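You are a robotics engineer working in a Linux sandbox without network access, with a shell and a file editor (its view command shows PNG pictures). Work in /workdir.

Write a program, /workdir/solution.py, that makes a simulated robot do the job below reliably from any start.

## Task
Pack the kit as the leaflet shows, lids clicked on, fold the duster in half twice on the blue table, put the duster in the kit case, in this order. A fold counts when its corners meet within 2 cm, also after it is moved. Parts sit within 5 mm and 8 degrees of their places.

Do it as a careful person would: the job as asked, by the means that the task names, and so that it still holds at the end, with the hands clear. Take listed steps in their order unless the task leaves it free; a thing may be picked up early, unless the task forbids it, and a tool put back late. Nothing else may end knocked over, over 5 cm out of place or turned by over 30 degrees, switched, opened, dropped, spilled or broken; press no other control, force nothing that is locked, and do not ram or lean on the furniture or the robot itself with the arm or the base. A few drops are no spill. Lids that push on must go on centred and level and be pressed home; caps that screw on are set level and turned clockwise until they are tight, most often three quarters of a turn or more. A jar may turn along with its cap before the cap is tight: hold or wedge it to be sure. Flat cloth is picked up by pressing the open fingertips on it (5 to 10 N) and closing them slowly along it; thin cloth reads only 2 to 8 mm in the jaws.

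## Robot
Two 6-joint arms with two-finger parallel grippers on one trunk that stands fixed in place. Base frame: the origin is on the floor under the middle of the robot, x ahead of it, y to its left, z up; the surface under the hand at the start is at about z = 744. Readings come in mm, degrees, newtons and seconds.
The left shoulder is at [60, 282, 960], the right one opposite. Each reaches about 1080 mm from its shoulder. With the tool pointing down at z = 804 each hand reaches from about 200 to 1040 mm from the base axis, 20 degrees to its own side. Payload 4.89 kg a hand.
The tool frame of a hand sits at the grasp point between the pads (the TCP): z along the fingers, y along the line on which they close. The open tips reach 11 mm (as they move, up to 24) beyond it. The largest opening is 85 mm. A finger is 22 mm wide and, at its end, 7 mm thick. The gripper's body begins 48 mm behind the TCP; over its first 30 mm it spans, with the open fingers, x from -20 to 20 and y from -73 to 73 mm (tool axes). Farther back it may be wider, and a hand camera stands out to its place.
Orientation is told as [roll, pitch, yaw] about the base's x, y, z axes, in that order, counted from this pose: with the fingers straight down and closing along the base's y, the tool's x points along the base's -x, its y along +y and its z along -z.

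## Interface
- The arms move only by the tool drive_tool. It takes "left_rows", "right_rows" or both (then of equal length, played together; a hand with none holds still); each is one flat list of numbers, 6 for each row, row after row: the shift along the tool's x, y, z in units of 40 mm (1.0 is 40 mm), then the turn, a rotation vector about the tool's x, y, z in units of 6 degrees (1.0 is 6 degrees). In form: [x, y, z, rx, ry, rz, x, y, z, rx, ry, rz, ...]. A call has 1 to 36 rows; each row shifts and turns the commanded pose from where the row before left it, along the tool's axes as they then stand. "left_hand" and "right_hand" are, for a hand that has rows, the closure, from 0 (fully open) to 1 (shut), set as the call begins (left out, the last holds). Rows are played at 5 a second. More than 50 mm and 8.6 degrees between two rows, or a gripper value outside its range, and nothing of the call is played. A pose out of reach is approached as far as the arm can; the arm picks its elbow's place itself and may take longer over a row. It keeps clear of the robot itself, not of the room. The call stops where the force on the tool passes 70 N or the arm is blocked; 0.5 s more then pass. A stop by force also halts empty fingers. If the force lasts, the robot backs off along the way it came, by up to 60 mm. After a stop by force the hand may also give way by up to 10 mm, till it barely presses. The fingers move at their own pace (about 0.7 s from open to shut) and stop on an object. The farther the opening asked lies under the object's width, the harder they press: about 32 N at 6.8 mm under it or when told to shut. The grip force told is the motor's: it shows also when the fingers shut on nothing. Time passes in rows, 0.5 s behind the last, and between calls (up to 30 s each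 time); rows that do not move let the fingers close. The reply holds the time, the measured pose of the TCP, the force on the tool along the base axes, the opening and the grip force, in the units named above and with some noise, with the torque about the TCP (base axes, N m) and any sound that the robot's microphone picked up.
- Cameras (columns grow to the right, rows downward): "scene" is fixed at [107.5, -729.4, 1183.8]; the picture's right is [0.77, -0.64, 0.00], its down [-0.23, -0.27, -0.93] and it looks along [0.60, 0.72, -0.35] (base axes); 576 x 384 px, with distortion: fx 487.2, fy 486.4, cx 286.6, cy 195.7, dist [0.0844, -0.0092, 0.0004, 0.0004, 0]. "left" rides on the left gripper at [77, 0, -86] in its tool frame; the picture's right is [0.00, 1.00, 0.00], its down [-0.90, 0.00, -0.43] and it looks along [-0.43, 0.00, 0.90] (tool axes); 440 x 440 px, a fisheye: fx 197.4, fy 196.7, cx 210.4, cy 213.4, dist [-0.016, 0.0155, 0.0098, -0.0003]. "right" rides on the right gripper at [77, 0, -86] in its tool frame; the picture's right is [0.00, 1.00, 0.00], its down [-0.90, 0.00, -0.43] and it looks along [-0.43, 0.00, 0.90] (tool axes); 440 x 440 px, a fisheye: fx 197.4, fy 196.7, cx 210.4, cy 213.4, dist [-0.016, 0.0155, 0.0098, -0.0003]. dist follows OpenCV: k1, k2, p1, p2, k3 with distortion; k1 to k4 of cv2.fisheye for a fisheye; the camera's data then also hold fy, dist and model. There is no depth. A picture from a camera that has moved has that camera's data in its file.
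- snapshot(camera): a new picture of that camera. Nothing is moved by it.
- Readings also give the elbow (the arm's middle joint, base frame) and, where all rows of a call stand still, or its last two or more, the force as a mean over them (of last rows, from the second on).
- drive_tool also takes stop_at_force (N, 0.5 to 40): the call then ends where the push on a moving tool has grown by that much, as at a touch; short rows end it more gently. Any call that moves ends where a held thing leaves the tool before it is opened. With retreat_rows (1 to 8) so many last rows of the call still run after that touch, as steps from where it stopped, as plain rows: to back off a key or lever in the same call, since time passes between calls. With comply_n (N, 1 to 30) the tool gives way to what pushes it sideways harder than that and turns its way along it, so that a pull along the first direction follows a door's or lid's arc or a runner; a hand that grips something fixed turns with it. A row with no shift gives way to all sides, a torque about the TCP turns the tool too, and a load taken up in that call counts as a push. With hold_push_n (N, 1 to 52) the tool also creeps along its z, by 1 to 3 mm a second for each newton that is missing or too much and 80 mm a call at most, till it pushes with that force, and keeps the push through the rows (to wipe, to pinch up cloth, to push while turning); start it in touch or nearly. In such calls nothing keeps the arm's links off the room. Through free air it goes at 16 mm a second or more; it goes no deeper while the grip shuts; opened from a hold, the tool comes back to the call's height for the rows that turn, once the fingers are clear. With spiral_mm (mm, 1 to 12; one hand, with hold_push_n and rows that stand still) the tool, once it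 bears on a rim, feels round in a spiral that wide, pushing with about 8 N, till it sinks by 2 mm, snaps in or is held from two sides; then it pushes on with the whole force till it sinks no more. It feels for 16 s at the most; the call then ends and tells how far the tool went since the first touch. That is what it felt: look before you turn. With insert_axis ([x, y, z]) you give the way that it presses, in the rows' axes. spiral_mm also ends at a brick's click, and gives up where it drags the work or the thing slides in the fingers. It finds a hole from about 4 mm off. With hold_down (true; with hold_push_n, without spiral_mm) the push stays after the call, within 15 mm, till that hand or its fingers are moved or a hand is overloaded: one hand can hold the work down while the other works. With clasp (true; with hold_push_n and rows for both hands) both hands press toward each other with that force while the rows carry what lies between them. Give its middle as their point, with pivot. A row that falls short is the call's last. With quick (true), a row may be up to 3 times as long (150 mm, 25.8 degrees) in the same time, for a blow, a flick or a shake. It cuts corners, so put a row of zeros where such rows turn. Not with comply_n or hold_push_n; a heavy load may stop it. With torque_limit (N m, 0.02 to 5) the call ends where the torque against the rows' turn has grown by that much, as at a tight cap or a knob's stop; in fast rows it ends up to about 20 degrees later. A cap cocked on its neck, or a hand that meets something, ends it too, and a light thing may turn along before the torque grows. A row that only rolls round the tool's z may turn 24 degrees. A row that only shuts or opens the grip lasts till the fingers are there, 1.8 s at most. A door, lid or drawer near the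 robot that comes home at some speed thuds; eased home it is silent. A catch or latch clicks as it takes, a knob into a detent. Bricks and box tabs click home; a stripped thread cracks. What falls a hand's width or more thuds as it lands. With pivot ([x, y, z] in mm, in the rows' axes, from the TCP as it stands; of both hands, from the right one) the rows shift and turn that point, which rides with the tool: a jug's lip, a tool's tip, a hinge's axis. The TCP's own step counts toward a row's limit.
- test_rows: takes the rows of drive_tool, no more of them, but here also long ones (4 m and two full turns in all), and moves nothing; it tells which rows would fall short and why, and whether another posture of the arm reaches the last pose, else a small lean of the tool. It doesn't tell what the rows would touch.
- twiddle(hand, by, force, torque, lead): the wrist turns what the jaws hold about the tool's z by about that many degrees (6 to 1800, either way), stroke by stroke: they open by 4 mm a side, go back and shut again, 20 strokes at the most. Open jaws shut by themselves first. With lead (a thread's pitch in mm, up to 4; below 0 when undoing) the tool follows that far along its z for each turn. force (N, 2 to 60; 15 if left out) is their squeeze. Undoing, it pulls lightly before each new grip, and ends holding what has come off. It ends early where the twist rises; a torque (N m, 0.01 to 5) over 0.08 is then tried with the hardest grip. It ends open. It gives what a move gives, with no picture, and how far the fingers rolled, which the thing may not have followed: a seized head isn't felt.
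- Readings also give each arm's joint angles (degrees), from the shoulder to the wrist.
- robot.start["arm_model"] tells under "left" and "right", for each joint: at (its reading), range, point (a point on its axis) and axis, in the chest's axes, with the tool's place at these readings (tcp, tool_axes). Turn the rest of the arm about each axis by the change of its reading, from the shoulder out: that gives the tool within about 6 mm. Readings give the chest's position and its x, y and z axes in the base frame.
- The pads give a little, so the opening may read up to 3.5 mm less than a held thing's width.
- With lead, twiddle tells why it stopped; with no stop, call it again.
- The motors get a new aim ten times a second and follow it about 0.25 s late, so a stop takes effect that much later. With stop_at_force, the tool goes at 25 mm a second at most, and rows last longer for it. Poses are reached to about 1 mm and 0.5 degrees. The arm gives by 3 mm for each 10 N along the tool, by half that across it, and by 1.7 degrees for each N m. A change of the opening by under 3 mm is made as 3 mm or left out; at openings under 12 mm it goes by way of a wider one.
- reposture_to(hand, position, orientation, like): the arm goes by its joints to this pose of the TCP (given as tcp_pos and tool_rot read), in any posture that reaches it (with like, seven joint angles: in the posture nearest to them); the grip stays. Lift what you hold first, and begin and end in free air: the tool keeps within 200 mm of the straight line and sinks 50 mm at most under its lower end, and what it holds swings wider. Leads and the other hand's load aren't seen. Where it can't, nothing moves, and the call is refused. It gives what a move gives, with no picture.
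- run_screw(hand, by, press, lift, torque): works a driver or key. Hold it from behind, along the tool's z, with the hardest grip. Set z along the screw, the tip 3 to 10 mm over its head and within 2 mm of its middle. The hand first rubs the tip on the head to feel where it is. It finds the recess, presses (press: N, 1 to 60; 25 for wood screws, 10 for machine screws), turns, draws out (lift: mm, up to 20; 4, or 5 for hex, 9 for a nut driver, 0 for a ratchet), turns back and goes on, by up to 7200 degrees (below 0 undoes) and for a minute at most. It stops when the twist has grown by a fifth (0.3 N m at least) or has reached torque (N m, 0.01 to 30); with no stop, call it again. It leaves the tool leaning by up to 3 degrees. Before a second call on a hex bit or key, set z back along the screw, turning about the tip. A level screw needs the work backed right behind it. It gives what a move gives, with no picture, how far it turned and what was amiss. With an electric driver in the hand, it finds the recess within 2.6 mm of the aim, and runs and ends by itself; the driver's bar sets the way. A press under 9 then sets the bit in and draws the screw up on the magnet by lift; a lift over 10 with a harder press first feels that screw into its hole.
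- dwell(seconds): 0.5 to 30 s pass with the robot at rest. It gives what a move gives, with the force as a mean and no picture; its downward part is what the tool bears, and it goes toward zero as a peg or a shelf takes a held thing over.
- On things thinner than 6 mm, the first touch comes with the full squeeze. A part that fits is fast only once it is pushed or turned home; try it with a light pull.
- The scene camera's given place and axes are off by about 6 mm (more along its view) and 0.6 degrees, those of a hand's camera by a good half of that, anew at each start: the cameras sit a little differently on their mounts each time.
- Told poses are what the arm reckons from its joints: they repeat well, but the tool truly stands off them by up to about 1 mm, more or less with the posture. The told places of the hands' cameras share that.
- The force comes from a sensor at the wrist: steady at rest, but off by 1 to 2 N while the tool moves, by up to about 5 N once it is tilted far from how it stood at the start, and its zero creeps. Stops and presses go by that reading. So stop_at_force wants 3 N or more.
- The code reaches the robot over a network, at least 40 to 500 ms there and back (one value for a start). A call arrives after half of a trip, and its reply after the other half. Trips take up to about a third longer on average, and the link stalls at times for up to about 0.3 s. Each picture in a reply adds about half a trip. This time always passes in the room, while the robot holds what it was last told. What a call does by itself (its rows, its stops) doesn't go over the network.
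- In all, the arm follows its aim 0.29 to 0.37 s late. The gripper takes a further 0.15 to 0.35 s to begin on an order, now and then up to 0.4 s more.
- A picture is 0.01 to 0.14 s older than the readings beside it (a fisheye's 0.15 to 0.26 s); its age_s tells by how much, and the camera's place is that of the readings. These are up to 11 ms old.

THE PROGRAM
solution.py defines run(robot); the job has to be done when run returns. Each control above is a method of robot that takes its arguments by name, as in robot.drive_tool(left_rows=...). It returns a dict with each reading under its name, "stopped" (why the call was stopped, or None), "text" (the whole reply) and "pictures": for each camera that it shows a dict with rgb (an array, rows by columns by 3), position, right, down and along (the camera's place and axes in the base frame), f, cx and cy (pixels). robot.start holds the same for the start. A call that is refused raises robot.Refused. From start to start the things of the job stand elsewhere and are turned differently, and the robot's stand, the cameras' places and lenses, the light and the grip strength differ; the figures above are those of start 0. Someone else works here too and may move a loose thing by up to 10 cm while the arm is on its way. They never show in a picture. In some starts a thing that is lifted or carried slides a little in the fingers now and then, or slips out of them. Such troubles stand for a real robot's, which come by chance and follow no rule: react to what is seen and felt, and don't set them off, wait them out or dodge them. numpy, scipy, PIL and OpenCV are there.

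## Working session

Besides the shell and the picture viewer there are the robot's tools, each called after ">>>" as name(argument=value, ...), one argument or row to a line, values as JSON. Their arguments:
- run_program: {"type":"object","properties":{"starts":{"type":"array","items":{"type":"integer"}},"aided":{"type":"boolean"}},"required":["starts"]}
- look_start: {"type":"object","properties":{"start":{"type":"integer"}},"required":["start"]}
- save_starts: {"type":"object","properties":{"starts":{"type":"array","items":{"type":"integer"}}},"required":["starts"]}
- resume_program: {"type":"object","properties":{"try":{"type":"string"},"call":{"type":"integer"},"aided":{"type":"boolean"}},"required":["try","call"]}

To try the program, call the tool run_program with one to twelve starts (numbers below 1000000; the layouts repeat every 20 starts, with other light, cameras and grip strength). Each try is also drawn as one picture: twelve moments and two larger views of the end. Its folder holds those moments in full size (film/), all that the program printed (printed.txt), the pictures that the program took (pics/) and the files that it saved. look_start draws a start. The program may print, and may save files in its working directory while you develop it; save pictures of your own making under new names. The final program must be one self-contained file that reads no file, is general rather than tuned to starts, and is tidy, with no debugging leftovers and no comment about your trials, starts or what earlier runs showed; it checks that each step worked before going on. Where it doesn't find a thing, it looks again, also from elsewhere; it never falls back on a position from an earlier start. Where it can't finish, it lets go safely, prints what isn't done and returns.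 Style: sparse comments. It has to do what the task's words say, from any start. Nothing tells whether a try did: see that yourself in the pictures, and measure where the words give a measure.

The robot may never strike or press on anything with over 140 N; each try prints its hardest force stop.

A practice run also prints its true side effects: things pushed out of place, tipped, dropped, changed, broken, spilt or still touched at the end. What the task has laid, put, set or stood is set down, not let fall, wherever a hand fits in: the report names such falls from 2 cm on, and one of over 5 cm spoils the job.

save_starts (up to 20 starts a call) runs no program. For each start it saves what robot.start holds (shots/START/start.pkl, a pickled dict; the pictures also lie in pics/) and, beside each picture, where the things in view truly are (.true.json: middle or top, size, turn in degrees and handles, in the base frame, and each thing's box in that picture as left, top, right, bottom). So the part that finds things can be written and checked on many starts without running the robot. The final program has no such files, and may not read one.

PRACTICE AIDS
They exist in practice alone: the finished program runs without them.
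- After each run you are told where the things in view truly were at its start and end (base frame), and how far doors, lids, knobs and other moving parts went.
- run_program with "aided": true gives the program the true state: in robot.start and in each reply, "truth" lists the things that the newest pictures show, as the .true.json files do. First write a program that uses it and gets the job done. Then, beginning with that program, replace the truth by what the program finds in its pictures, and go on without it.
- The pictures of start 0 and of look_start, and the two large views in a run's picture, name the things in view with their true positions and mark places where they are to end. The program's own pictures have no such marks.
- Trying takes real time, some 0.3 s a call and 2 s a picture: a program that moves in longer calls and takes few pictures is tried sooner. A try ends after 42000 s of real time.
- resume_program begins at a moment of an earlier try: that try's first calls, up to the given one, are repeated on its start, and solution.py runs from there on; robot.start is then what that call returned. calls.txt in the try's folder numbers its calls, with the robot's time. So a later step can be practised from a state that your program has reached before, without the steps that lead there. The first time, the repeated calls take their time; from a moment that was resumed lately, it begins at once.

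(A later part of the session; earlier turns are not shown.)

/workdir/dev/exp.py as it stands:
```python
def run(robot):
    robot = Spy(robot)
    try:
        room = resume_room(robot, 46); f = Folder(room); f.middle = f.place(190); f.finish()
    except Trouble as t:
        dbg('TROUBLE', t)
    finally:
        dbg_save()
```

```bash
cd /workdir; cat dev/src/6_cloth.py
```

```text
PLEAT, CREASE = 42, 38  # openings that gather the cloth: to spread it, to fold it
OVERHANG = 33  # of the folded duster's corner over the table's edge, where a finger gets under it
STEPS = 60
STEPS = 14  #D
Sheet = namedtuple("Sheet", "outline middle area")  # the outline runs anticlockwise, a point every 2 mm


def sheet_from(contour):
    closed = np.vstack([contour, contour[:1]])
    arc = vec(0, np.cumsum(norm(np.diff(closed, axis=0))))
    outline = np.stack([np.interp(np.arange(0, arc[-1], 2), arc, column) for column in closed.T], 1)
    moments, area = cv2.moments(outline.astype(np.float32)), cv2.contourArea(outline.astype(np.float32), True)
    return Sheet(outline[::1 if area > 0 else -1], vec(moments["m10"], moments["m01"]) / moments["m00"], abs(area))


def corner_angles(outline, reach):
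    ahead, behind = (np.roll(outline, k * reach // 2, 0) - outline for k in (-1, 1))
    return (bearing(behind) - bearing(ahead)) % 360


def squareness(outline):
    """How much each point of an outline looks like one of the cloth's own corners, from 0 to 1."""
    return np.mean([ramp(abs(corner_angles(outline, reach) - 90 - 120 / reach), 12 + 240 / reach, 4)
                    for reach in (12, 20, 32, 50, 80)], 0)


def straight_sides(outline, away, whim):
    """Stretches of an outline that may be edges of the cloth: (merit, first, last), the best one first.

    Those that face the robot count less, as the cloth cannot be drawn over the table's edge by them."""
    count, corners, sides = len(outline), squareness(outline), []
    peaks = (corners == ndimage.maximum_filter1d(corners, 15, mode="wrap")) & (corners > 0.1)
    ends = np.flatnonzero(peaks | (np.arange(count) % 6 == 0))
    for first, last in itertools.permutations(ends, 2):
        chord, steps = outline[last] - outline[first], (last - first) % count
        if 135 < norm(chord) < 330 and steps < 0.7 * norm(chord):
            inset = (outline[(first + np.arange(steps)) % count] - outline[first]) @ left_of(unit(chord))
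            merit = corners[first] + corners[last] + norm(chord) / 200 - abs(inset).mean() / 12 + inset.min() / 25
            sides.append((merit - 0.6 * (left_of(unit(chord)) @ away > 0.42) + unit(chord) @ whim, first, last))
    return sorted(sides, reverse=True)


def four_sides(outline):
    """Lines through an outline's four sides: the corners where they meet and the share of each that is there."""
    box = cv2.boxPoints(cv2.minAreaRect(outline.astype(np.float32))).astype(float)
    box = box[np.argsort(bearing(box - box.mean(0)))]
    normals, offsets, shares = [], [], []
    for a, b in zip(box, np.roll(box, -1, 0)):
        along, inset = (outline - a) @ unit(b - a), (outline - a) @ left_of(unit(b - a))
        near = (inset < 35) & (along > 10) & (along < norm(b - a) - 10)
        terms = np.stack([1 - along / norm(b - a), along / norm(b - a)], 1)[near]
        lines = grid((-6, -6), (24, 24), 1).reshape(-1, 2)
        line = lines[np.exp(-((lines @ terms.T - inset[near]) / 3) ** 2).sum(1).argmax()]
        on = abs(terms @ line - inset[near]) < 4
        line = np.linalg.lstsq(terms[on], inset[near][on])[0]
        a, b = np.array([a, b]) + line[:, None] * left_of(unit(b - a))
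        normals.append(left_of(unit(b - a)))
        offsets.append(normals[-1] @ a)
        shares.append(2 * on.sum() / (norm(b - a) - 20))
    corners = [np.linalg.solve([normals[i - 1], normals[i]], [offsets[i - 1], offsets[i]]) for i in range(4)]
    return np.array(corners), vec(shares)


def side_lengths(corners):
    return norm(np.roll(corners, -1, 0) - corners)


def crease(tips, first):
    """The line that mirrors the side from tips[first] on, and the one opposite, onto themselves: point and direction."""
    a, b, c, d = np.roll(tips - tips.mean(0), -first, 0) @ (1, 1j)
    return tips.mean(0), toward(np.angle(a * b + c * d, deg=True) / 2)


def splay_for(span):
    """How far two hands with their fingertips this far apart have to lean away from each other."""
    return max(215 - span, 0) / 9.3


def level_reach(hand, pose):
    """The pose, pitched as far as the arm needs it to while both fingertips stay level; None if too far."""
    for pitch in sorted(range(-28, 29, 4), key=abs):
        pitched = pose + vec(0, 0, 0, 0, pitch * toward(pose[3]))
        if norm(pitched[4:]) < 31 and stretch_of(hand, pitched) < FULL_STRETCH - 2:
            return pitched if abs(pose[3] - heading(hand, pose)) < 160 else None
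    return None


def under(hand, xy, z, ahead, width, tilt=40.0, roll=0.0):
    """The pose whose lower fingertip is at this place, with the fingers leaning ahead."""
    cos, sin = toward(tilt)
    tip = vec(xy, z) + vec(sin * ahead, -cos) * tip_gain(width) + vec(cos * ahead, sin) * width / 2
    pose = vec(tip, wrap(bearing(ahead) - 90 * SIDE[hand], heading(hand, xy)), tilt * ahead)
    return pose_of(tip, frame(pose)[1] @ spin(0, -roll, 0), pose[3])


class Folder:
    """Spreads the duster, folds it and lays it in the case."""

    def __init__(self, room):
        self.room, self.rig = room, room.rig
        self.middle = room.cells[room.yellow].mean(0) if room.yellow.any() else room.on_table(300, 0)
        room.yellow[:] = False
        self.things = room.obstacles() + UP * room.z
        self.across = bearing(left_of(room.inward))
        self.held_line = self.length = self.loose_end = None
        self.areas, self.smoothed, self.dice = [], False, np.random.default_rng(0)
        side, kit = -SIDE[room.packer], self.things[room.gap_to_case(self.things) == 0]
        clear = side * room.table_coordinates(kit)[:, 1] + np.where(kit[:, 2] < room.z + 70, 180, 250)
        self.lane = side * max(clear.max(), side * room.table_coordinates(vec(room.front[0] + 200, 0))[1])
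        depth, sideways = room.table_coordinates(self.things).T
        self.margin = np.clip(min(380 - distance(room.packer, room.on_table(0, self.lane)) / 2,
                                  depth[abs(sideways - self.lane) < 170].min(initial=room.depth) - 420), 0, 50)

    def place(self, depth, sideways=0.0):
        return self.room.on_table(self.margin + depth, self.lane + sideways)

    def holds(self, hand):
        return 0.6 < self.rig.width(hand) < 16

    def gap_to_things(self, hand, pose):
        return gap_to(self.things, hand, pose)

    def aside(self, hand, xy):
        """A waiting pose that leaves the other hand room to work here."""
        y = SIDE[hand] * np.clip(SIDE[hand] * xy[1] + 440, 100, 800)
        return vec(max(xy[0] - 130, 380), y, self.room.z + 220, 0, 0, 0)

    def trace_cloth(self, view):
        room = self.room
        points = at_height(grid(self.middle - 285, self.middle + 285, 1.5), room.z + 2)
        inside = room.gap_to_case(points) == 0
        points[..., 2] += inside * (TRAY_FLOOR + 3)
        row = (room.gap_to_case(points) < 15) & (abs(room.case_coordinates(points)[..., 1] / room.size - ROW) < 45)
        seen = view.sees(points)
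        depth = room.table_coordinates(points)[..., 0]
        free = seen & (depth > -60) & ~(row & (view.colour("brown", points) > 0.3))
        yellow = largest(ndimage.binary_opening((view.colour("yellow", points) > 0.35) & free & (depth > 2), iterations=2))
        if yellow.sum() < 2000:
            return None, False
        blue = pixels(cv2.GaussianBlur(view.blue, (0, 0), 0.6), view.project(points))
        around, beyond = ndimage.binary_dilation(yellow, iterations=12) & ~yellow, free & (depth <= 2)
        cloth = free & ~beyond & (2 * blue < np.median(blue[yellow]) + np.quantile(blue[around], 0.6))
        if beyond.any():
            cloth |= beyond & (2 * blue < np.median(blue[yellow]) + np.quantile(blue[beyond], 0.3))
        cloth = ndimage.binary_propagation(yellow & cloth, mask=ndimage.binary_opening(cloth))
        border = max(cv2.findContours(cloth.astype(np.uint8), cv2.RETR_EXTERNAL, cv2.CHAIN_APPROX_NONE)[0], key=len)[:, 0]
        contour = ndimage.gaussian_filter1d(points[border[:, 1], border[:, 0], :2], 0.9, axis=0, mode="wrap")
        return sheet_from(contour), not (cloth & ~ndimage.binary_erosion(seen, iterations=2)).any()

    def look(self, height):
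        """The duster's outline from above."""
        room, rig, sheet = self.room, self.rig, None
        for attempt in range(4):
            options = []
            for hand, turn in itertools.product(HANDS, range(-140, 141, 20)):
                yaw = heading(hand, self.middle) + turn
                pose = vec(self.middle + 55 * toward(yaw), room.z + height + 40 * attempt, yaw, 0, 0)
                options.append((max(stretch_of(hand, pose), FULL_STRETCH) + 40 * (hand != room.packer)
                                + 99 * (elbow_room(hand, pose) < 0) + abs(yaw - rig.pose(hand)[3]) / 20, hand, pose))
            _, hand, pose = min(options, key=lambda o: o[0])
            rig.travel({hand: pose, OTHER[hand]: self.aside(OTHER[hand], pose)}, grip=85, rest=1)
            view = rig.view(hand)
            sheet, whole = self.trace_cloth(view)
            dbg_sheet(self, view, sheet, whole)  #D
            if sheet:
                self.middle = sheet.middle
            else:
                yellow = largest(mean_seen(mosaic(room.overview(attempt), "yellow", at_height(room.cells, room.z))) > 0.4)
                self.middle = room.cells[yellow].mean(0) if yellow.any() else self.middle
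            if whole:
                break
        if not sheet:
            raise Trouble("the duster is not in view")
        return sheet

    def curls(self, corners):
        """How far each corner falls short of its place and how high it stands, from a picture from either side."""
        room, rig, juts = self.room, self.rig, []
        out, left = unit(corners - self.middle), left_of(room.inward)
        rig.travel({hand: vec(self.middle + 58 * room.inward + 135 * SIDE[hand] * left, room.z + 150,
                              bearing(room.inward), -20 * SIDE[hand] * left) for hand in HANDS}, rest=1)
        for hand in HANDS:
            sheet, _ = self.trace_cloth(rig.view(hand))
            tag("second", middle=self.middle); dbg("whole", _)  #D
            if not sheet:
                raise Trouble("the duster is not in view")
            juts.append((sheet.outline @ out.T).max(0) - (four_sides(sheet.outline)[0] @ out.T).max(0))
        near, far = np.where(out @ left > 0, juts, juts[::-1])
        return -near, 1.5 * (far - near) + 2

    def moved(self, poses, xy, height, turn=0.0, tilt=0.0, wider=0.0):
        """The poses of the hands, moved as one; tilt points the fingers away from the robot."""
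        middle = np.mean([p[:2] for p in poses.values()], 0)
        swing = spin(-tilt * left_of(self.room.inward), 0) @ spin(0, 0, turn)
        arms = {hand: spin(0, 0, turn)[:2, :2] @ (p[:2] - middle) for hand, p in poses.items()}
        return {hand: pose_of(vec(xy + arms[hand] + unit(arms[hand]) * wider / 2, self.room.z + height),
                              swing @ frame(p)[1], p[3] + turn) for hand, p in poses.items()}

    def go(self, stations, **options):
        return self.rig.move({hand: [s[hand] for s in stations] for hand in stations[0]}, **options)

    def carry(self, stations, **options):
        touched = self.go(stations, **options)
        if not all(self.holds(hand) for hand in stations[0]):
            raise Trouble("the duster slipped from the fingers")
        return touched

    def skew(self, poses):
        """The turn that brings the two hands side by side."""
        return wrap(self.across - bearing(poses["left"][:2] - poses["right"][:2]))

    def approach(self, poses):
        middle, turn = (poses["left"][:2] + poses["right"][:2]) / 2, self.skew(poses)
        wider = max(330 - 2 * norm(poses["left"][:2] - middle), 0)
        return [self.moved(poses, middle, 150 + 20 * t, turn * t, wider=wider * t) for t in (1, 0.67, 0.33, 0)]

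    def two_hand_grip(self, left, right):
        """Poses for a pinch at both points, closing across the line between them; None if there are none."""
        line, best, most = wrap(bearing(left - right), self.across), None, 0
        if abs(line - self.across) > 115:
            return None
        for more, flips in itertools.product((0, 6, 12), ((0, 0), (0, 180), (180, 0))):
            splay = (splay_for(norm(left - right)) + more) * toward(line)
            poses = {"left": level_reach("left", vec(left, self.room.z, line - 180 + flips[0], -splay)),
                     "right": level_reach("right", vec(right, self.room.z, line - flips[1], splay))}
            if any(p is None for p in poses.values()):
                continue
            for p in poses.values():
                p[:2] += 0.3 * p[4:]
            gap = min(gap_between_arms(poses), *[min(self.gap_to_things(*item), elbow_room(*item) + 15) for item in poses.items()])
            merit = min(gap, 30) + 20 - more - sum(flips) / 30
            if gap > 10 and merit > most and min(map(gap_between_arms, self.approach(poses))) > 5:
                best, most = poses, merit
        return best

    def touch(self, hand, pose):
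        """Goes down to the pose; gives the one at which the fingertips just touch there."""
        rig = self.rig
        rig.move({hand: pose + vec(0, 0, 12, 0, 0, 0)}, step=25, rest=2)
        rig.shift([hand], -22 * UP, step=2, stop_at_force=3)
        return rig.pose(hand) + vec(0, 0, 0.3 * np.clip(rig.force(hand)[2], 0, 8), 0, 0, 0)

    def press(self, poses, width, force):
        """Sets the fingertips on the cloth with this force; tells what the wrists then read."""
        rig, hands = self.rig, list(poses)
        rig.move({hand: p + vec(0, 0, 16 - tip_gain(width) + 0.2 * norm(p[4:]), 0, 0, 0) for hand, p in poses.items()},
                 step=25, rest=2)
        zero = {hand: np.clip(rig.force(hand)[2], -2, 2) for hand in hands}
        for hand in hands:
            rig.shift([hand], -45 * UP, step=2.5, stop_at_force=3)
        for _ in range(4):
            rig.stay(hands, 4, hold_push_n=force + max(zero.values()))
            if all(rig.force(hand)[2] - zero[hand] > force - 1.5 for hand in hands):
                break
        return force + max(zero.values())

    def pinch(self, poses, width, force=7, slowly=False, least=0):
        """Presses the open fingertips on the cloth and closes them along it."""
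        rig, hands = self.rig, list(poses)
        push = self.press(poses, width, force)
        for opening in range(width - 5, 12, -6) if slowly else ():
            rig.stay(hands, 2, grip=opening, hold_push_n=push)
        rig.stay(hands, 5, grip=0, hold_push_n=push)
        rig.shift(hands, UP * 14, step=7)
        if not all(self.holds(hand) and rig.width(hand) > least for hand in hands):
            self.unpinch(poses, width + 6, force)
            raise Trouble("the fingers missed the duster")
        return {hand: rig.pose(hand) for hand in hands}

    def pinch_layers(self, poses):
        """A pinch at the first fold raises a ridge in both layers; the packing hand follows it to the open edge."""
< truncated lines 272-409 >
...rd=onward * self.room.inward)
        self.held_line = np.linspace(self.place(end + 50 * onward, -170), self.place(end + 50 * onward, 170), 30)
        self.middle = self.place(190)

    def smooth(self, corners, flaps):
        """Opens curled corners with a rising stroke and presses them down."""
        room, rig = self.room, self.rig
        for corner, flap in zip(corners, flaps):
            inward = unit(self.middle - corner)
            hand = min(HANDS, key=lambda h: abs(distance(h, corner) - 550))
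            start = vec(corner + (2 * flap + 34) * inward, room.z, wrap(bearing(inward), heading(hand, corner), 180), 0, 0)
            rig.travel({hand: start + vec(0, 0, 150, 0, 0, 0), OTHER[hand]: self.aside(OTHER[hand], corner)}, grip=0)
            start = self.touch(hand, start)
            rig.move({hand: [vec(corner + inside * inward, start[2] + up, start[3:]) for inside, up in (
                (2 * flap + 34, 1), (flap + 32, 1), (flap + 5, 8), (0.6 * flap, 6), (0.3 * flap, 0))]}, step=4)
            rig.rise([hand], room.z + 150)

    def fold(self, poses, skew, end, layered=False):
        """Pinches the middle line so that the halves hang together, and draws them onto the table over its edge."""
        room = self.room
        if not poses:
            raise Trouble("the middle of the duster is out of reach")
        dbg_plan("fold", poses)  #D
        self.go(self.approach(poses), grip=CREASE)
        poses = self.pinch_layers(poses) if layered else self.pinch(poses, CREASE, 8, slowly=True)
        dbg("WIDTH", [self.rig.width(hand) for hand in HANDS])  #D
        middle = (poses["left"][:2] + poses["right"][:2]) / 2
        hang, turn, ahead = self.length / 2 - 18, self.skew(poses) + skew, toward(bearing(room.inward) + skew)
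        inmost = room.table_coordinates(end)[0] + norm(poses["left"][:2] - middle) * abs(toward(skew)[1])
        edge = end - ahead * inmost / toward(skew)[0]
        self.carry([self.moved(poses, middle, hang + 40)], step=20)
        self.carry([self.leaning(poses, middle + (edge - 30 * ahead - middle) * t, hang + 40, turn * t, int(20 * t))
                    for t in np.linspace(0.125, 1, 8)], step=25, rest=5)
        dbg_hang(self, "hang", hang)  #D
        self.carry([self.leaning(poses, base + along * ahead, height, turn, lean) for base, along, height, lean in (
            (edge, -30, hang - 40, 20), (edge, 20, hang - 45, 25), (edge, 70, 45, 35), (edge, 105, 28, 35),
            (end, -40, 18, 35), (end, -20, 14, 35))], step=12)
        self.release(HANDS, 20)
        self.middle, self.held_line = end - ahead * self.length / 4, None

    def middle_line(self, corners, side):
        """Where the fold that halves this side and the opposite one meets them."""
        mids = (corners + np.roll(corners, -1, 0))[[side, side + 2]] / 2
        middle, along = crease(corners, side)
        return middle + ((mids - middle) @ along)[:, None] * along

    def fold_once(self, corners, curls):
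        """Folds the way round that leaves curled corners inside, and else with the least turning."""
        self.length, out = side_lengths(corners).mean(), unit(corners - corners.mean(0))
        curled = np.maximum(curls - 7, 0) @ out

        def cost(line):
            left = unit(line[0] - line[1])
            return curled @ (2 * left_of(left) - SIDE[self.room.packer] * left) - 4 * left @ toward(self.across)

        lines = sorted((self.middle_line(corners, side)[::order] for side in (0, 1) for order in (1, -1)), key=cost)
        grips = (self.two_hand_grip(*(line + 14 * unit(line[::-1] - line))) for line in lines)
        self.fold(next(filter(None, grips), None), 0, self.place(190))

    def plan_overhang(self):
        """Where the packing hand has room at the table's edge: the place, the duster's skew and the hand's."""
        room, hand, options = self.room, self.room.packer, []
        for sideways, (skew, askew) in itertools.product(range(-60, 141, 20), ((28, 0), (10, 45))):
            corner = room.on_table(-OVERHANG, self.lane - SIDE[hand] * sideways)
            ahead = toward(bearing(room.inward) - SIDE[hand] * (45 - skew + askew))
            spare = min(elbow_room(hand, pose) for pose in self.way_under(self.bite(corner, ahead, askew), ahead))
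            crowded = max(340 - distance(OTHER[hand], corner), 0)
            options.append((min(spare, 12) - askew / 4 - abs(sideways) / 50 - crowded, corner, SIDE[hand] * skew, askew))
        return max(options, key=lambda o: o[0])[1:]

    def fold_twice(self, corners):
        """The packing hand takes the open edge, so that the four corners come to lie on its side."""
        room, side = self.room, SIDE[self.room.packer]
        corners = dbg_trials(self, corners)  #D
        near, far = sorted(self.middle_line(corners, side_lengths(corners)[:2].argmax()), key=lambda p: p @ room.inward)
        points = [near + 26 * unit(far - near), far + 14 * unit(near - far)]
        corner, skew, _ = self.plan_overhang()
        ahead = toward(bearing(room.inward) + skew)
        end = corner + ahead * (self.length / 2 + OVERHANG + 24) - side * left_of(ahead) * (self.length / 4 + 6)
        self.fold(self.two_hand_grip(*points[::side]), skew, end, layered=True)
        self.loose_end = corner + ahead * (OVERHANG + 24)

    def slide(self, corners, by):
        """Pushes the folded duster by its far side toward the table's edge."""
        room, rig, hand = self.room, self.rig, self.room.packer
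        a, b = max(zip(corners, np.roll(corners, -1, 0)), key=lambda ends: sum(ends) @ room.inward)
        way = left_of(unit(b - a))
        xy = (a + b) / 2 - 21 * way
        pose = vec(xy, room.z - tip_gain(85), wrap(bearing(way), heading(hand, xy), 180), 0, 0)
        rig.travel({hand: pose + vec(0, 0, 150, 0, 0, 0), OTHER[hand]: self.aside(OTHER[hand], xy)}, grip=85)
        rig.move({hand: self.touch(hand, pose) + vec(0, 0, 1, 0, 0, 0)})
        rig.shift([hand], vec(way * (16 - max(by, 14) / (way @ room.inward)), 0), step=4)
        rig.shift([hand], vec(-10 * way, 4))
        rig.rise([hand], room.z + 100)
        self.middle = corners.mean(0) + way * by / 2

    def bite(self, corner, ahead, askew):
        """Where the lower fingertip goes under the overhanging corner, clear of the table."""
        room = self.room
        tip = corner + 24 * ahead + SIDE[room.packer] * left_of(ahead) * askew / 4
        return tip - room.inward * max(room.table_coordinates(tip)[0] + 11 * abs(ahead @ left_of(room.inward)) + 5, 0)

    def way_under(self, tip, ahead):
        return [under(self.room.packer, tip - back * ahead, self.room.z + height, ahead, 76)
                for back, height in ((40, 90), (40, -26), (12, -26), (0, 4))]

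    def clasp(self, tip, ahead):
        """Takes the four corners by their faces; the lower finger stays where it is while the other one closes."""
        room, rig, hand = self.room, self.rig, self.room.packer
        way = self.way_under(tip, ahead)
        room.park(OTHER[hand])
        rig.move({hand: [way[0] + vec(60 * room.inward, 30, 0, 0, 0), way[0]]}, grip=76)
        rig.move({hand: way[1]}, step=15)
        rig.move({hand: way[2:]}, step=6)
        for width in (62, 49, 36, 24, 12, 0):
            rig.move({hand: under(hand, tip, room.z + 4, ahead, width)}, step=5, grip=width)
        rig.stay([hand], 1, grip=0)
        dbg("WIDTH", [rig.width(hand)]); dbg_hang(self, "clasped", 0)  #D
        if not self.holds(hand):
            raise Trouble("the fingers missed the duster")

    def way_into_tray(self, askew, hang):
        """Poses that lay the duster, held by a corner, square into the tray, and those that let go of it."""
        room, hand, options = self.room, self.room.packer, []
        tray, floor = room.in_case(TRAY), room.z + TRAY_FLOOR
        for turn, tilt in itertools.product((45, 135, 225, 315), (30, 20, 10)):
            ahead = toward(room.case[2] + turn)
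            xy = tray - (hang - 8 - self.length / 2.83) * ahead
            way = np.array([under(hand, xy + along * ahead, floor + height, ahead, width, tilt * share, askew / 1.5)
                            for along, height, width, share in (
                (hang + 5, hang + 5, 0, 0), (hang - 50, hang - 25, 0, 0.5), (50, 85, 0, 1), (15, 45, 0, 1), (4, 20, 0, 1),
                (4, 20, 14, 1), (4, 20, 28, 1), (4, 20, 40, 1), (-38, 75 - tilt, 40, 1))])
            way[:, 3] = wrap(way[:, 3], way[4, 3])
            options.append((min(self.gap_to_things(hand, way[4] + vec(0, 0, 15, 0, 0, 0)), 15) + tilt / 3
                            + min(min(elbow_room(hand, p), FULL_STRETCH - stretch_of(hand, p), 0,
                                      150 - abs(p[3] - heading(hand, p))) for p in way), way))
        return max(options, key=lambda o: o[0])[1]

    def stow(self, corners):
        """Carries the folded duster by its four corners, so that these stay together, and lays it in the tray."""
        room, rig, hand = self.room, self.rig, self.room.packer
        corner, askew = self.open_corner(corners), self.plan_overhang()[2]
        ahead = toward(bearing(corners.mean(0) - corner) - SIDE[hand] * askew)
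        tip, hang = self.bite(corner, ahead, askew), self.length / 1.414 - 20
        dbg_plan("stow", {hand: vec(tip, 0, bearing(ahead) + 90)})  #D
        self.clasp(tip, ahead)
        way = self.way_into_tray(askew, hang)
        top = hang + room.z + (PARTS["cap"].seat + CAP.height) * room.size + 25
        self.carry([{hand: under(hand, tip + along * unit(corners.mean(0) - corner), z, ahead, 0, tilt, askew * share)}
                    for along, z, tilt, share in ((8, room.z + 50, 32, 0), (30, room.z + 130, 10, 0.3),
                                                  (90, room.z + 210, 0, 0.6), (160, top, 0, 0.67))], step=20)
        dbg_hang(self, "up", hang)  #D
        self.carry([{hand: vec(way[0, :2], top, way[0, 3:])}], step=25, turn=6, rest=4)
        self.carry([{hand: pose} for pose in way[:5]], step=12)
        dbg_hang(self, "laid", hang)  #D
        for pose, width in zip(way[5:], (14, 28, 40, 40)):
            rig.move({hand: pose}, step=6, grip=width)
        rig.rise([hand], room.z + 170)
        room.check_case()
        self.middle, self.loose_end = room.in_case(TRAY), way[4, :2]

    def open_corner(self, corners):
        return corners[(corners @ (SIDE[self.room.packer] * left_of(self.room.inward) - self.room.inward)).argmax()]

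    def shape(self, sheet, folds, leeway=0):
        """The duster's corners if it has the shape that so many folds give, else None."""
        corners, shares = four_sides(sheet.outline)
        lengths = side_lengths(corners)
        dbg("SHAPE", folds, lengths, shares, cdist(corners, sheet.outline).min(1), np.sort(cv2.minAreaRect(sheet.outline.astype(np.float32))[1]), self.length)  #D
        if folds == 0:
            diagonals = norm(corners[:2] - corners[2:])
            fits = lengths.min() > 235 and np.ptp(lengths) < 12 and np.ptp(diagonals) < 18 and shares.min() > 0.7
        else:
            wanted = self.length * vec(1, 1, 3 - folds, 3 - folds) / 2
            excess = np.sort(cv2.minAreaRect(sheet.outline.astype(np.float32))[1]) - wanted[1:3]
            errors = np.sort(lengths) - wanted
            fits = abs(errors).max() < 22 and shares.min() > 0.6 and max(excess.sum(), np.ptp(errors) + 3.5) < leeway
        return corners if fits else None

    def put_down(self):
        """Lowers whatever the hands hold onto the table and lets go."""
        hands = [hand for hand in HANDS if self.holds(hand)]
        if len(hands) == 1:
            self.rig.rise([OTHER[hands[0]]], self.room.z + 200)
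            self.rig.move({OTHER[hands[0]]: self.aside(OTHER[hands[0]], self.place(200))})
        if hands:
            self.rig.rise(hands, self.room.z + 330, step=30)
            poses = {hand: self.rig.pose(hand) for hand in hands}
            self.go([self.moved(poses, self.place(200), height) for height in (400, 35)], step=30)
            self.middle, self.areas = self.place(200), []
        self.rig.stay(HANDS, 3, grip=50)
        self.rig.rise(HANDS, self.room.z + 150)

    def flatten(self, sheet, leeway):
        """Gives the duster's corners and their curls if it lies flat; else takes one step toward that."""
        corners = self.shape(sheet, 0)
        if corners is not None:
            short, raised = self.curls(corners)
            dbg_flat(self, corners, raised, short)  #D
            curls = np.maximum(short, raised)
            tucked_under = (short > 20) & (raised < 12)
            if curls.max() > 8 and not tucked_under.any() and not self.smoothed:
                self.smoothed = True
                return self.smooth(corners[curls > 8], np.clip(short[curls > 8], 13, 40))
            if short.max() < 9.5 + leeway:
                return corners, curls
        stuck = not self.areas or len(self.areas) % 3 == 0 and max(self.areas[-2:] + [sheet.area]) < 52000
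        whim = toward(self.dice.uniform(0, 360)) * ramp(len(self.areas), 4, 8) * 0.7  # so that no choice recurs for ever
        self.areas, self.smoothed = self.areas + [sheet.area], False
        return self.draw_out(sheet, whim) if stuck else self.spread(sheet, whim)

    def finish(self):
        """Looks before each step, and begins anew where the duster is not as the last step should have left it."""
        room, folds, leeway, upset = self.room, 0, 0, False
        for step in range(STEPS):
            try:
                if upset:
                    self.put_down()
                sheet, upset = self.look(180 if folds else 240), False
                corners = self.shape(sheet, folds, leeway + step / 20) if folds else None
                if corners is None:
                    folds = 0
                    flat = self.flatten(sheet, step / 20)
                    if flat:
                        self.fold_once(*flat)
                        folds, leeway, self.areas = 1, 19, []
                elif folds == 1:
                    self.fold_twice(corners)
                    folds, leeway = 2, 16.5
                    room.check_case()
                elif room.gap_to_case(sheet.outline).max() < 8:
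                    if step < STEPS - 3: dbg("TROUBLE", "duster", "DONE"); folds = 0; continue  #D
                    return
                elif room.table_coordinates(self.open_corner(corners))[0] > 7 - OVERHANG:
                    self.slide(corners, room.table_coordinates(self.open_corner(corners))[0] + OVERHANG)
                    leeway = 26
                else:
                    self.stow(corners)
                    leeway = 19
            except FAULTS:
                import traceback; dbg("TROUBLE", "duster", traceback.format_exc().strip().split("\n")[-1].split("Trouble: ")[-1]); dbg("  " + traceback.format_exc().replace("\n", " "))  #D
                upset = True
        raise Trouble("the duster is not folded and in the case")
```

```bash
cd /workdir; sed -n 268,412p dev/src/6_cloth.py
```

```text
        return {hand: rig.pose(hand) for hand in hands}

    def pinch_layers(self, poses):
        """A pinch at the first fold raises a ridge in both layers; the packing hand follows it to the open edge."""
        room, rig, hand = self.room, self.rig, self.room.packer
        rig.move({h: pose + vec(0, 0, 50, 0, 0, 0) for h, pose in poses.items()}, grip=44)
        self.pinch({OTHER[hand]: poses[OTHER[hand]]}, 44, slowly=True, least=3)
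        dbg("LIFT", "walk")  #D
        rig.rise([OTHER[hand]], room.z + 14, step=8)
        along = unit(poses[OTHER[hand]][:2] - poses[hand][:2])
        for inward, width, force in ((44, 22, 6), (0, 24, 5)):
            pose = poses[hand] + vec(inward * along, 0, 0, inward * along / 5)
            if self.holds(hand):
                rig.shift([hand], -9 * UP, step=5)
                rig.stay([hand], 1, grip=width)
                rig.move({hand: pose + vec(0, 0, 28, 0, 0, 0)}, step=10)
            else:
                rig.move({hand: pose + vec(0, 0, 45, 0, 0, 0)}, grip=width)
            dbg_hang(self, "arch", 0)  #D
            self.pinch({hand: pose}, width, force, slowly=True)
            dbg_hang(self, "pinched", rig.width(hand))  #D
        return {h: rig.pose(h) for h in HANDS}

    def unpinch(self, poses, width, force=4, onward=None):
        """Opens the fingers while they press on the cloth, which pulls the pinched pleat flat."""
        rig, hands = self.rig, list(poses)
        push = self.press(poses, 0, force)
        for opening in np.linspace(0, width, 4)[1:]:
            rig.stay(hands, 3, grip=opening, hold_push_n=push)
        for stroke in () if onward is None else (-18, 52):
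            rig.shift(hands, vec(stroke * onward, 0), step=6, hold_push_n=push)
        rig.shift(hands, 30 * UP, step=10)
        rig.rise(hands, self.room.z + 150)

    def release(self, hands, width=30):
        rig = self.rig
        rig.stay(hands, 3, grip=width)
        rig.move({hand: rig.pose(hand) - vec(rig.tool(hand)[1][:, 2] * 28, 0, 0, 0) for hand in hands}, step=10)
        rig.rise(hands, self.room.z + 150)

    def draw_out(self, sheet, whim):
        """Hangs the duster from its likeliest corner and lays it out before the robot."""
        room, options = self.room, []
        corners = squareness(sheet.outline) + ramp(corner_angles(sheet.outline, 20), 170, 90) / 3
        if self.loose_end is not None:
            corners += norm(sheet.outline - self.loose_end) < 70
        self.loose_end = None
        for i in np.flatnonzero(corners == ndimage.maximum_filter1d(corners, 15, mode="wrap")):
            tip = sheet.outline[i]
            inward = unit(np.take(sheet.outline, range(i - 15, i + 16), 0, mode="wrap").mean(0) - tip)
            for hand, askew in itertools.product(HANDS, (0, 30, -30)):
                yaw = wrap(bearing(inward) + 90 + askew, heading(hand, tip), 180)
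                floor = np.interp(room.gap_to_case(tip + 35 * inward), (0, 30), (DECK * room.size, 0))
                pose = level_reach(hand, vec(tip + 35 * inward, room.z + floor, yaw, 0, 0))
                if pose is not None and room.table_coordinates(pose)[0] > 25:
                    options.append((corners[i] + inward @ (whim - (0, 0.25)) - abs(askew) / 200 - norm(pose[4:]) / 150
                                    - distance(hand, tip) / 5000 + min(self.gap_to_things(hand, pose), 10) / 10, hand, pose))
        if not options:
            raise Trouble("the duster is out of reach")
        _, hand, pose = max(options, key=lambda o: o[0])
        dbg_plan("draw", {hand: pose})  #D
        self.rig.travel({hand: pose + vec(0, 0, 130, 0, 0, 0), OTHER[hand]: self.aside(OTHER[hand], min(
            pose[:2], self.place(135, -SIDE[hand] * 150), key=lambda p: p[1] * SIDE[hand]))}, grip=PLEAT)
        self.pinch({hand: pose}, PLEAT)
        outer = np.sign(left_of(toward(pose[3])) @ (pose[:2] - sheet.middle)) * SIDE[hand]
        yaw = wrap(self.across - 90 * outer, heading(hand, self.place(135)))
        yaw = np.clip(yaw, *(heading(hand, self.place(135)) + vec(-140, 140)))
        way = [{hand: vec(self.place(135, 45 + sideways * SIDE[hand]), room.z + height, yaw, 0, 0)}
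               for sideways, height in ((-190, 400), (-190, 370), (125, 55), (165, 18), (165, 0))]
        lift = [pose + vec(0, 0, 200, 0, 0, 0)]
        if room.gap_to_case(sheet.middle) < 50:  # it must hang clear of the kit before it leaves the case
            lift = [vec(p[:2], room.z + 510, p[3:]) for p in (pose, way[0][hand])]
        self.carry([{hand: p} for p in lift] + way[:1], step=30, rest=6)
        self.carry(way[1:4], step=22)
        self.unpinch(way[4], PLEAT)
        self.middle, self.held_line = self.place(135, 45), None

    def spread(self, sheet, whim):
        """Takes the likeliest edge in both hands, pulls it taut and lays the duster down behind it."""
        room, outline, tried = self.room, sheet.outline, []
        for merit, first, last in straight_sides(outline, room.inward, whim):
            ends = outline[[first, last]]
            inward = left_of(unit(ends[1] - ends[0]))
            if len(tried) > 9:
                break
            if any(norm(ends - t).max() < 40 for t in tried):
                continue
            if self.held_line is not None and cdist(ends, self.held_line).min(1).max() < 45:
                continue
            tried.append(ends)
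            points = []
            for along in (range(first + 8, first + 40), range(last - 8, last - 40, -1)):
                edge = np.take(outline, along, 0, mode="wrap")
                depths = [cv2.pointPolygonTest(outline.astype(np.float32), p, True) for p in edge + (PLEAT + 12) * inward]
                points.append(edge[np.minimum(depths, 8).argmax()] + (PLEAT / 2 + 10) * inward)
            usable = norm(points[0] - points[1]) > 95 and room.table_coordinates(np.array(points))[:, 0].min() > 28
            poses = usable and (self.two_hand_grip(*points[::-1]) or self.two_hand_grip(*points))
            dbg("side", merit, ends.ravel(), bool(poses))  #D
            if poses:
                dbg_plan("spread", poses)  #D
                self.held_line = ends
                self.go(self.approach(poses), grip=PLEAT)
                self.lay_out(self.pinch(poses, PLEAT), toward(bearing(inward) + self.skew(poses)) @ room.inward > 0)
                return
        self.draw_out(sheet, whim)

    def leaning(self, poses, xy, height, turn, lean):
        """The hands at a station, their fingers pointing back at the robot, more so where the arms need the room."""
        options = [self.moved(poses, xy, height, turn, -tilt) for tilt in range(lean, 41, 5)]
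        return max(options, key=lambda option: min(0, *[elbow_room(*item) for item in option.items()]))

    def shake(self):
        steps = np.diff(vec(0, [40, -40] * 4, 25, -15, np.zeros(4)))[:, None] * vec(self.room.inward, 0) / 40
        self.rig.play({hand: np.c_[steps @ self.rig.tool(hand)[1], 0 * steps] for hand in HANDS}, quick=True)

    def lay_out(self, poses, toward_robot):
        """Pulls the held edge taut and lays the duster down behind it, over the table's edge if that is the way."""
        middle, turn = (poses["left"][:2] + poses["right"][:2]) / 2, self.skew(poses)
        self.carry([self.moved(poses, middle + (self.place(190) - middle) * t, 80 + 250 * t ** 0.5, turn * t)
                    for t in np.linspace(0, 1, 6)], step=30)
        poses = {hand: vec(self.rig.pose(hand)[:3], wrap(self.across, poses[hand][3] + turn, 180), 0, 0) for hand in HANDS}
        span = norm(poses["left"][:2] - poses["right"][:2])
        if span < 252:
            self.carry([self.moved(poses, self.place(190), 330, wider=260 - span)], step=3, stop_at_force=3.5)
            span = norm(self.rig.pose("left")[:2] - self.rig.pose("right")[:2]) - 6
        for hand, pose in poses.items():
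            outward = SIDE[hand] * toward(self.across)
            pose[:2], pose[4:] = outward * span / 2, -outward * splay_for(span)
        self.carry([self.moved(poses, self.place(190), 360)])
        self.shake()
        dbg_hang(self, "span", span * (1 - 2 * toward_robot))  #D
        if toward_robot:
            end, way = 82, [self.moved(poses, self.place(depth), height)
                            for depth, height in ((370, 330), (370, 280), (305, 230), (105, 48), (82, 18))]
        else:
            end, way = 300, [self.leaning(poses, self.room.on_table(depth, self.lane), height, 0, 0)
                             for depth, height in ((-35, 350), (-35, 120), (50, 60), (self.margin + 285, 44),
                                                   (self.margin + 300, 18))]
        self.carry(way[:1], step=25, rest=4)
        self.carry(way[1:], step=20)
        onward = -1 if toward_robot else 1
        self.unpinch(self.moved(poses, self.place(end), 0), PLEAT, onward=onward * self.room.inward)
        self.held_line = np.linspace(self.place(end + 50 * onward, -170), self.place(end + 50 * onward, 170), 30)
        self.middle = self.place(190)
```

```bash
cd /workdir; cat dev/src/8_dbg.py dev/src/9_run.py dev/build.py
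```

```text
import pickle, time
np.set_printoptions(precision=2, suppress=True, linewidth=260)
NAMES = {'black jar': 'black cream jar', 'brown jar': 'brown cream jar', 'black lid': 'black jar lid', 'brown lid': 'brown jar lid', 'brush': 'suede brush', 'bottle': 'cleaner bottle', 'cap': 'bottle cap'}
TRUTH, SHOTS = {}, []
RNG = np.random.default_rng()
INJECT = {}
def dbg(*a):
    with open("log.txt", "a") as f: print(*[round(float(x), 2) if isinstance(x, (float, np.floating)) else x for x in a], file=f)
class Spy:
    def __init__(s, robot):
        s.robot, s.start, s.Refused, s.last = robot, robot.start, robot.Refused, robot.start; s.note(robot.start)
        if all(h in (robot.start.get('pictures') or {}) for h in HANDS):
            for h in HANDS: s.shot(h, robot.start)
        else: s.start = s.last = robot.dwell(seconds=0.5)
    def note(s, r):
        for t in r.get('truth') or []: TRUTH[t['name'] + ('_top' if 'top' in t else '')] = t
    def shot(s, h, r):
        SHOTS.append(dict(hand=h, pic=r['pictures'][h], now={k: v for k, v in s.last.items() if k not in ('pictures', 'text', 'truth')}, T=dict(TRUTH), tag=''))
    def snapshot(s, camera):
        r = s.robot.snapshot(camera=camera); s.note(r); s.shot(camera, r); dbg('  #%d' % (len(SHOTS) - 1), camera); return r
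    def __getattr__(s, name):
        def call(**k):
            import sys
            if 0 and sys._getframe(3).f_code.co_name == 'carry' and sys._getframe(4).f_code.co_name == 'put':
                part = sys._getframe(3).f_locals['part']; rows = k['right_rows']; n = len(rows) // 6
                if n < 36 and n > 3 and INJECT.pop(part.name, 0):
                    cut = 6 * max(1, n - 4 - int(RNG.integers(0, 12))); w = s.last['right_gripper_width']
                    s.robot.drive_tool(right_rows=rows[:cut]); s.robot.drive_tool(right_rows=rows[cut:cut + 18], right_hand=1 - (w + 6) / 85)
                    r = s.last = s.robot.drive_tool(right_rows=[0, 0, -.5, 0, 0, 0] * 3, right_hand=1 - (w - 9) / 85); r['stopped'] = 'injected'; return r
            r = s.last = getattr(s.robot, name)(**k); s.note(r)
            hs = [h for h in HANDS if h + '_rows' in k] or HANDS
            extra = [l[:110] for l in r['text'].split('\n') if not l.startswith(('left_', 'right_', 'chest', 'time', 'truth')) and 'joints allow' not in l]
            dbg('    %.1f' % r['time'], *['%s=%.2f' % (a[:9], b) for a, b in k.items() if 'rows' not in a], *['%s %s %s F%s w%.1f' % (h[0], r[h + '_tcp_pos'], r[h + '_tool_rot'], r[h + '_force'], r[h + '_gripper_width']) for h in hs], *extra)
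            return r
        return call
def tag(name, **k): SHOTS and SHOTS[-1].update(tag=name, **k)
def dbg_save():
    pickle.dump(SHOTS, open('shots.pkl', 'wb'))
def state(room): return dict(z=room.z, size=room.size, case=room.case, errors={h: c.error.copy() for h, c in room.rig.cameras.items()}, tints={h: c.tint for h, c in room.rig.cameras.items()}, packed=list(room.packed), front=room.front, inward=room.inward, depth=room.depth, length=room.length)
def dbg_parts(room, views):
    tag('survey', room=state(room))
    if not TRUTH: return
    c, t = TRUTH['kit case'], TRUTH['blue table_top']; n = toward(wrap(t['yaw'], 0, 90))
    dbg('SURVEY dz', room.z - t['top'][2], 'case', room.case[:2] - c['centre'][:2], wrap(room.case[2] - c['yaw']), 'ds', 100 * room.size - c['size'][0] / 2.48, 'front', room.table_coordinates(vec(t['top'][:2]) - n * t['size'][1] / 2), bearing(room.inward) - bearing(n), room.depth, room.length,
        'parts', [int(norm(room.spots[n].xy - TRUTH[m]['centre'][:2])) if n in room.spots else None for n, m in NAMES.items() if n not in room.packed])
def dbg_lost(room, part, options):
    tag('lost', part=part.name, room=state(room))
    if not TRUTH: return
    t = TRUTH[NAMES[part.name]]
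    dbg('LOST', part.name, 'true tilt', t['tilt'], 'foot', t['foot_top_z'][0] - room.z, 'casegap', room.gap_to_case(vec(t['centre'])), [(int(norm(s.xy - t['centre'][:2])), s.tilt, int(s.floor), round(float(c), 2)) for s, c in sorted(options, key=lambda o: -o[1])[:4]])
def dbg_pick(room, view, part, place, score, share, within):
    tag('pick' if within > 10 else 'near', part=part.name, room=state(room))
    if TRUTH: dbg('PICK' if within > 10 else 'NEAR', 'left' if view.camera is room.rig.cameras['left'] else 'right', part.name, (place[:2] - TRUTH[NAMES[part.name]]['centre'][:2]) @ view.tool[1][:2, :2], score, share)
def dbg_put(room, hand, part, goal, foot):
    tag('put', part=part.name, room=state(room))
    if not TRUTH: return
    p, R = room.rig.tool(hand); t = TRUTH[NAMES[part.name]]
    dbg('HELD', part.name, (t['centre'] - p) @ R - UP * (foot - part.shape.height * room.size / 2), t.get('tilt'))
def dbg_done(room, part):
    tag('done', part=part.name, room=state(room))
    if not TRUTH: return
    t = TRUTH[NAMES[part.name]]
    dbg('DONE', part.name, t['centre'] - vec(room.in_case(part.along, ROW), room.z + (part.seat + part.shape.height / 2) * room.size), t.get('tilt'))
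TOPS = []
def true_corners(room):
    if 'duster' not in TRUTH: return None
    C = np.array(TRUTH['duster']['own_corners']); return np.c_[room.table_coordinates(C), C[:, 2] - room.z]
def spreads(C): D = cdist(C, C); return ' '.join('%d%d:%d' % (i, j, D[i, j]) for i in range(4) for j in range(i))
def dbg_sheet(f, view, sheet, whole):
    room = f.room; tag('sheet', room=state(room), middle=f.middle, held_line=f.held_line, lane=f.lane)
    c = sheet.middle if sheet else f.middle; G = grid(c - 230, c + 230, 1)[::-1, ::-1]
    im = np.clip(pixels(view.rgb, view.project(at_height(G, room.z + 2))) * 1.2, 0, 255).astype(np.uint8).copy()
    px = lambda q: (int(round(c[1] + 230 - q[1])), int(round(c[0] + 230 - q[0])))
    for q in (sheet.outline[::3] if sheet else []): cv2.circle(im, px(q), 0, (0, 0, 0), -1)
    if TRUTH:
        for i, q in enumerate(TRUTH['duster']['own_corners']): cv2.circle(im, px(q), 4, (255, 0, 0), 1); cv2.putText(im, str(i), (px(q)[0] + 6, px(q)[1]), 0, .6, (255, 0, 0), 2)
        C = true_corners(room); dbg('SHEET', len(TOPS), whole, int(sheet.area) if sheet else 0, C.round().astype(int).tolist(), spreads(C), TRUTH['duster']['lies_open'])
    TOPS.append((im, px)); cv2.imwrite('top%02d.png' % (len(TOPS) - 1), im[..., ::-1])
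def dbg_flat(f, corners, raised, missing):
    if not TRUTH: return dbg('FLAT', raised, missing)
    C = np.array(TRUTH['duster']['own_corners']); C = C[cdist(corners, C[:, :2]).argmin(1)]
    dbg('FLAT', raised.round(), missing.round(), 'z', (C[:, 2] - f.room.z).round(), 'off', norm(C[:, :2] - corners).round())
def dbg_plan(name, poses):
    im, px = TOPS[-1]; dbg('PLAN', name, *poses.values(), gap_between_arms(poses) if len(poses) > 1 else '')
    for h, p in poses.items(): e = left_of(toward(p[3])) * 18; cv2.line(im, px(p[:2] - e), px(p[:2] + e), (0, 0, 255) if h == 'left' else (255, 0, 255), 3)
    cv2.putText(im, name, (5, 450), 0, .9, (255, 255, 255), 2); cv2.imwrite('top%02d.png' % (len(TOPS) - 1), im[..., ::-1])
def dbg_hang(f, name, value):
    if not TRUTH: return dbg('HANG', name, value)
    f.rig.robot.snapshot(camera='right'); tag('hang'); C = true_corners(f.room)
    dbg('HANG', name, value, 'tip', f.rig.pose('right')[2] - f.room.z, C.round().astype(int).tolist(), spreads(C))
def resume_room(robot, run):
    import os
    k = int(os.getcwd().split('start')[-1]); SH = pickle.load(open('/workdir/runs/%03d_start%d/shots.pkl' % (run, k), 'rb'))
    st = [s['room'] for s in SH if 'room' in s][-1]; rig = Rig(robot); room = Room.__new__(Room); room.rig, room.packer = rig, 'right'
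    for h in HANDS: rig.cameras[h].error, rig.cameras[h].tint = st['errors'][h].copy(), st['tints'][h]
    room.__dict__.update(st); vs = []; T = dict(TRUTH); TRUTH.clear()
    for s in SH[2:8]: rig.now = s['now']; vs.append(rig.view(s['hand'], s['pic']))
    room.find_parts(vs); rig.now = robot.start; TRUTH.update(T); return room
def tumble(part, spot):
    import sys
    dbg('FACE', part.name, TRUTH[NAMES[part.name]].get('tilt') if TRUTH else -1, spot.tilt)
    todo = INJECT.get(part.name)
    if not todo: return spot
    if not sys._getframe(2).f_locals['turn']: return spot._replace(tilt=spot.tilt or 180)
    dbg('TUMBLE', part.name); INJECT[part.name] -= 1
    return spot._replace(tilt=180) if not spot.tilt else spot._replace(yaw=spot.yaw + 180)
def dbg_trials(f, corners):
    import os
    room, rig, k = f.room, f.rig, int(os.getcwd().split('start')[-1])
    if INJECT.get('tried'): return corners
    INJECT['tried'] = 1
    for end in (0, 1):
        a, b = sorted(sorted(corners, key=lambda p: p @ room.inward)[2:], key=lambda p: p @ left_of(room.inward))[::1 - 2 * end]
        along = unit(b - a); inward = toward(wrap(bearing(along) + 90, bearing(-room.inward), 180)); out = []
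        for width, force, off in (((38, 44)[(end + k) % 2], 7, 4 * (1 - 2 * (k // 2 % 2))), (44, 7, 0), (46, 11, 0)):
            p = a + along * (1.5 + f.length / 4 + off) + 14 * inward
            poses = f.two_hand_grip(p, p + 107 * inward)
            if not poses: break
            pose = poses['left']
            rig.travel({'left': pose + vec(0, 0, 150, 0, 0, 0), 'right': f.aside('right', p)}, grip=width)
            try: f.pinch({'left': pose}, width, force, slowly=True)
            except Trouble: out.append((width, off, 0)); continue
            w = rig.width('left'); out.append((width, off, w))
            f.unpinch({'left': pose}, width + 6, force)
            if w > 3: break
        dbg('TRIAL', end, out)
        corners = four_sides(f.look(180).outline)[0]; dbg('AFTER', side_lengths(corners), f.length)
    return corners
def surveyed(rig):
    for attempt in range(4):
        try:
            if attempt:
                rig.travel({hand: vec(500 + 80 * attempt, 280 * SIDE[hand], 1130, 0, 0, 0) for hand in HANDS}, rest=1)
            room = Room(rig, [rig.view(hand, None if attempt else rig.robot.start["pictures"][hand]) for hand in HANDS])
            room.survey(attempt)
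            return room
        except FAULTS as trouble:
            reason = trouble
            dbg("TROUBLE", "survey", trouble)  #D
    raise reason


def give_up(rig):
    """Lowers what a hand still holds till it rests, lets go of it and takes the hands up."""
    for hand in HANDS:
        with contextlib.suppress(Trouble):
            if rig.width(hand) > 0.6 and rig.now[hand + "_finger_force"] > 8:
                rig.shift([hand], -400 * UP, step=5, stop_at_force=4)
                rig.stay([hand], 2, grip=rig.width(hand) + 15)
            rig.shift([hand], 100 * UP, step=20)


def run(robot):
    robot = Spy(robot)  #D
    rig, to_do = Rig(robot), [*PARTS, "duster"]
    try:
        room = surveyed(rig)
        packer = Packer(room)
        for part in PARTS.values():
            packer.pack(part)
            to_do.remove(part.name)
        Folder(room).finish()
        for hand in HANDS:
            room.park(hand)
        print("Done: the kit is packed and the folded duster lies in the case.")
    except FAULTS as trouble:
        give_up(rig)
        print(f"Not done: {', '.join(to_do)} ({trouble}).")
    finally:  #D
        dbg_save()  #D
"""build.py [final] [out]: joins src/*.py; lines ending in #D and files named *dbg* are dropped in the final build"""
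import glob, sys, re
final = 'final' in sys.argv
out = []
for f in sorted(glob.glob('/workdir/dev/src/*.py')):
    if final and 'dbg' in f: continue
    if 'exp' in sys.argv and '9_run' in f: f = '/workdir/dev/exp.py'
    t = ''.join(l for l in open(f) if not (final and l.rstrip().endswith('#D')))
    out.append(t.strip('\n'))
text = '\n\n\n'.join(out) + '\n'
compile(text, 'solution.py', 'exec')
open('/workdir/solution.py', 'w').write(text)
print(len(text.split('\n')), 'lines')
```

```bash
cd /workdir; python3 dev/build.py
```

```text
1857 lines
```

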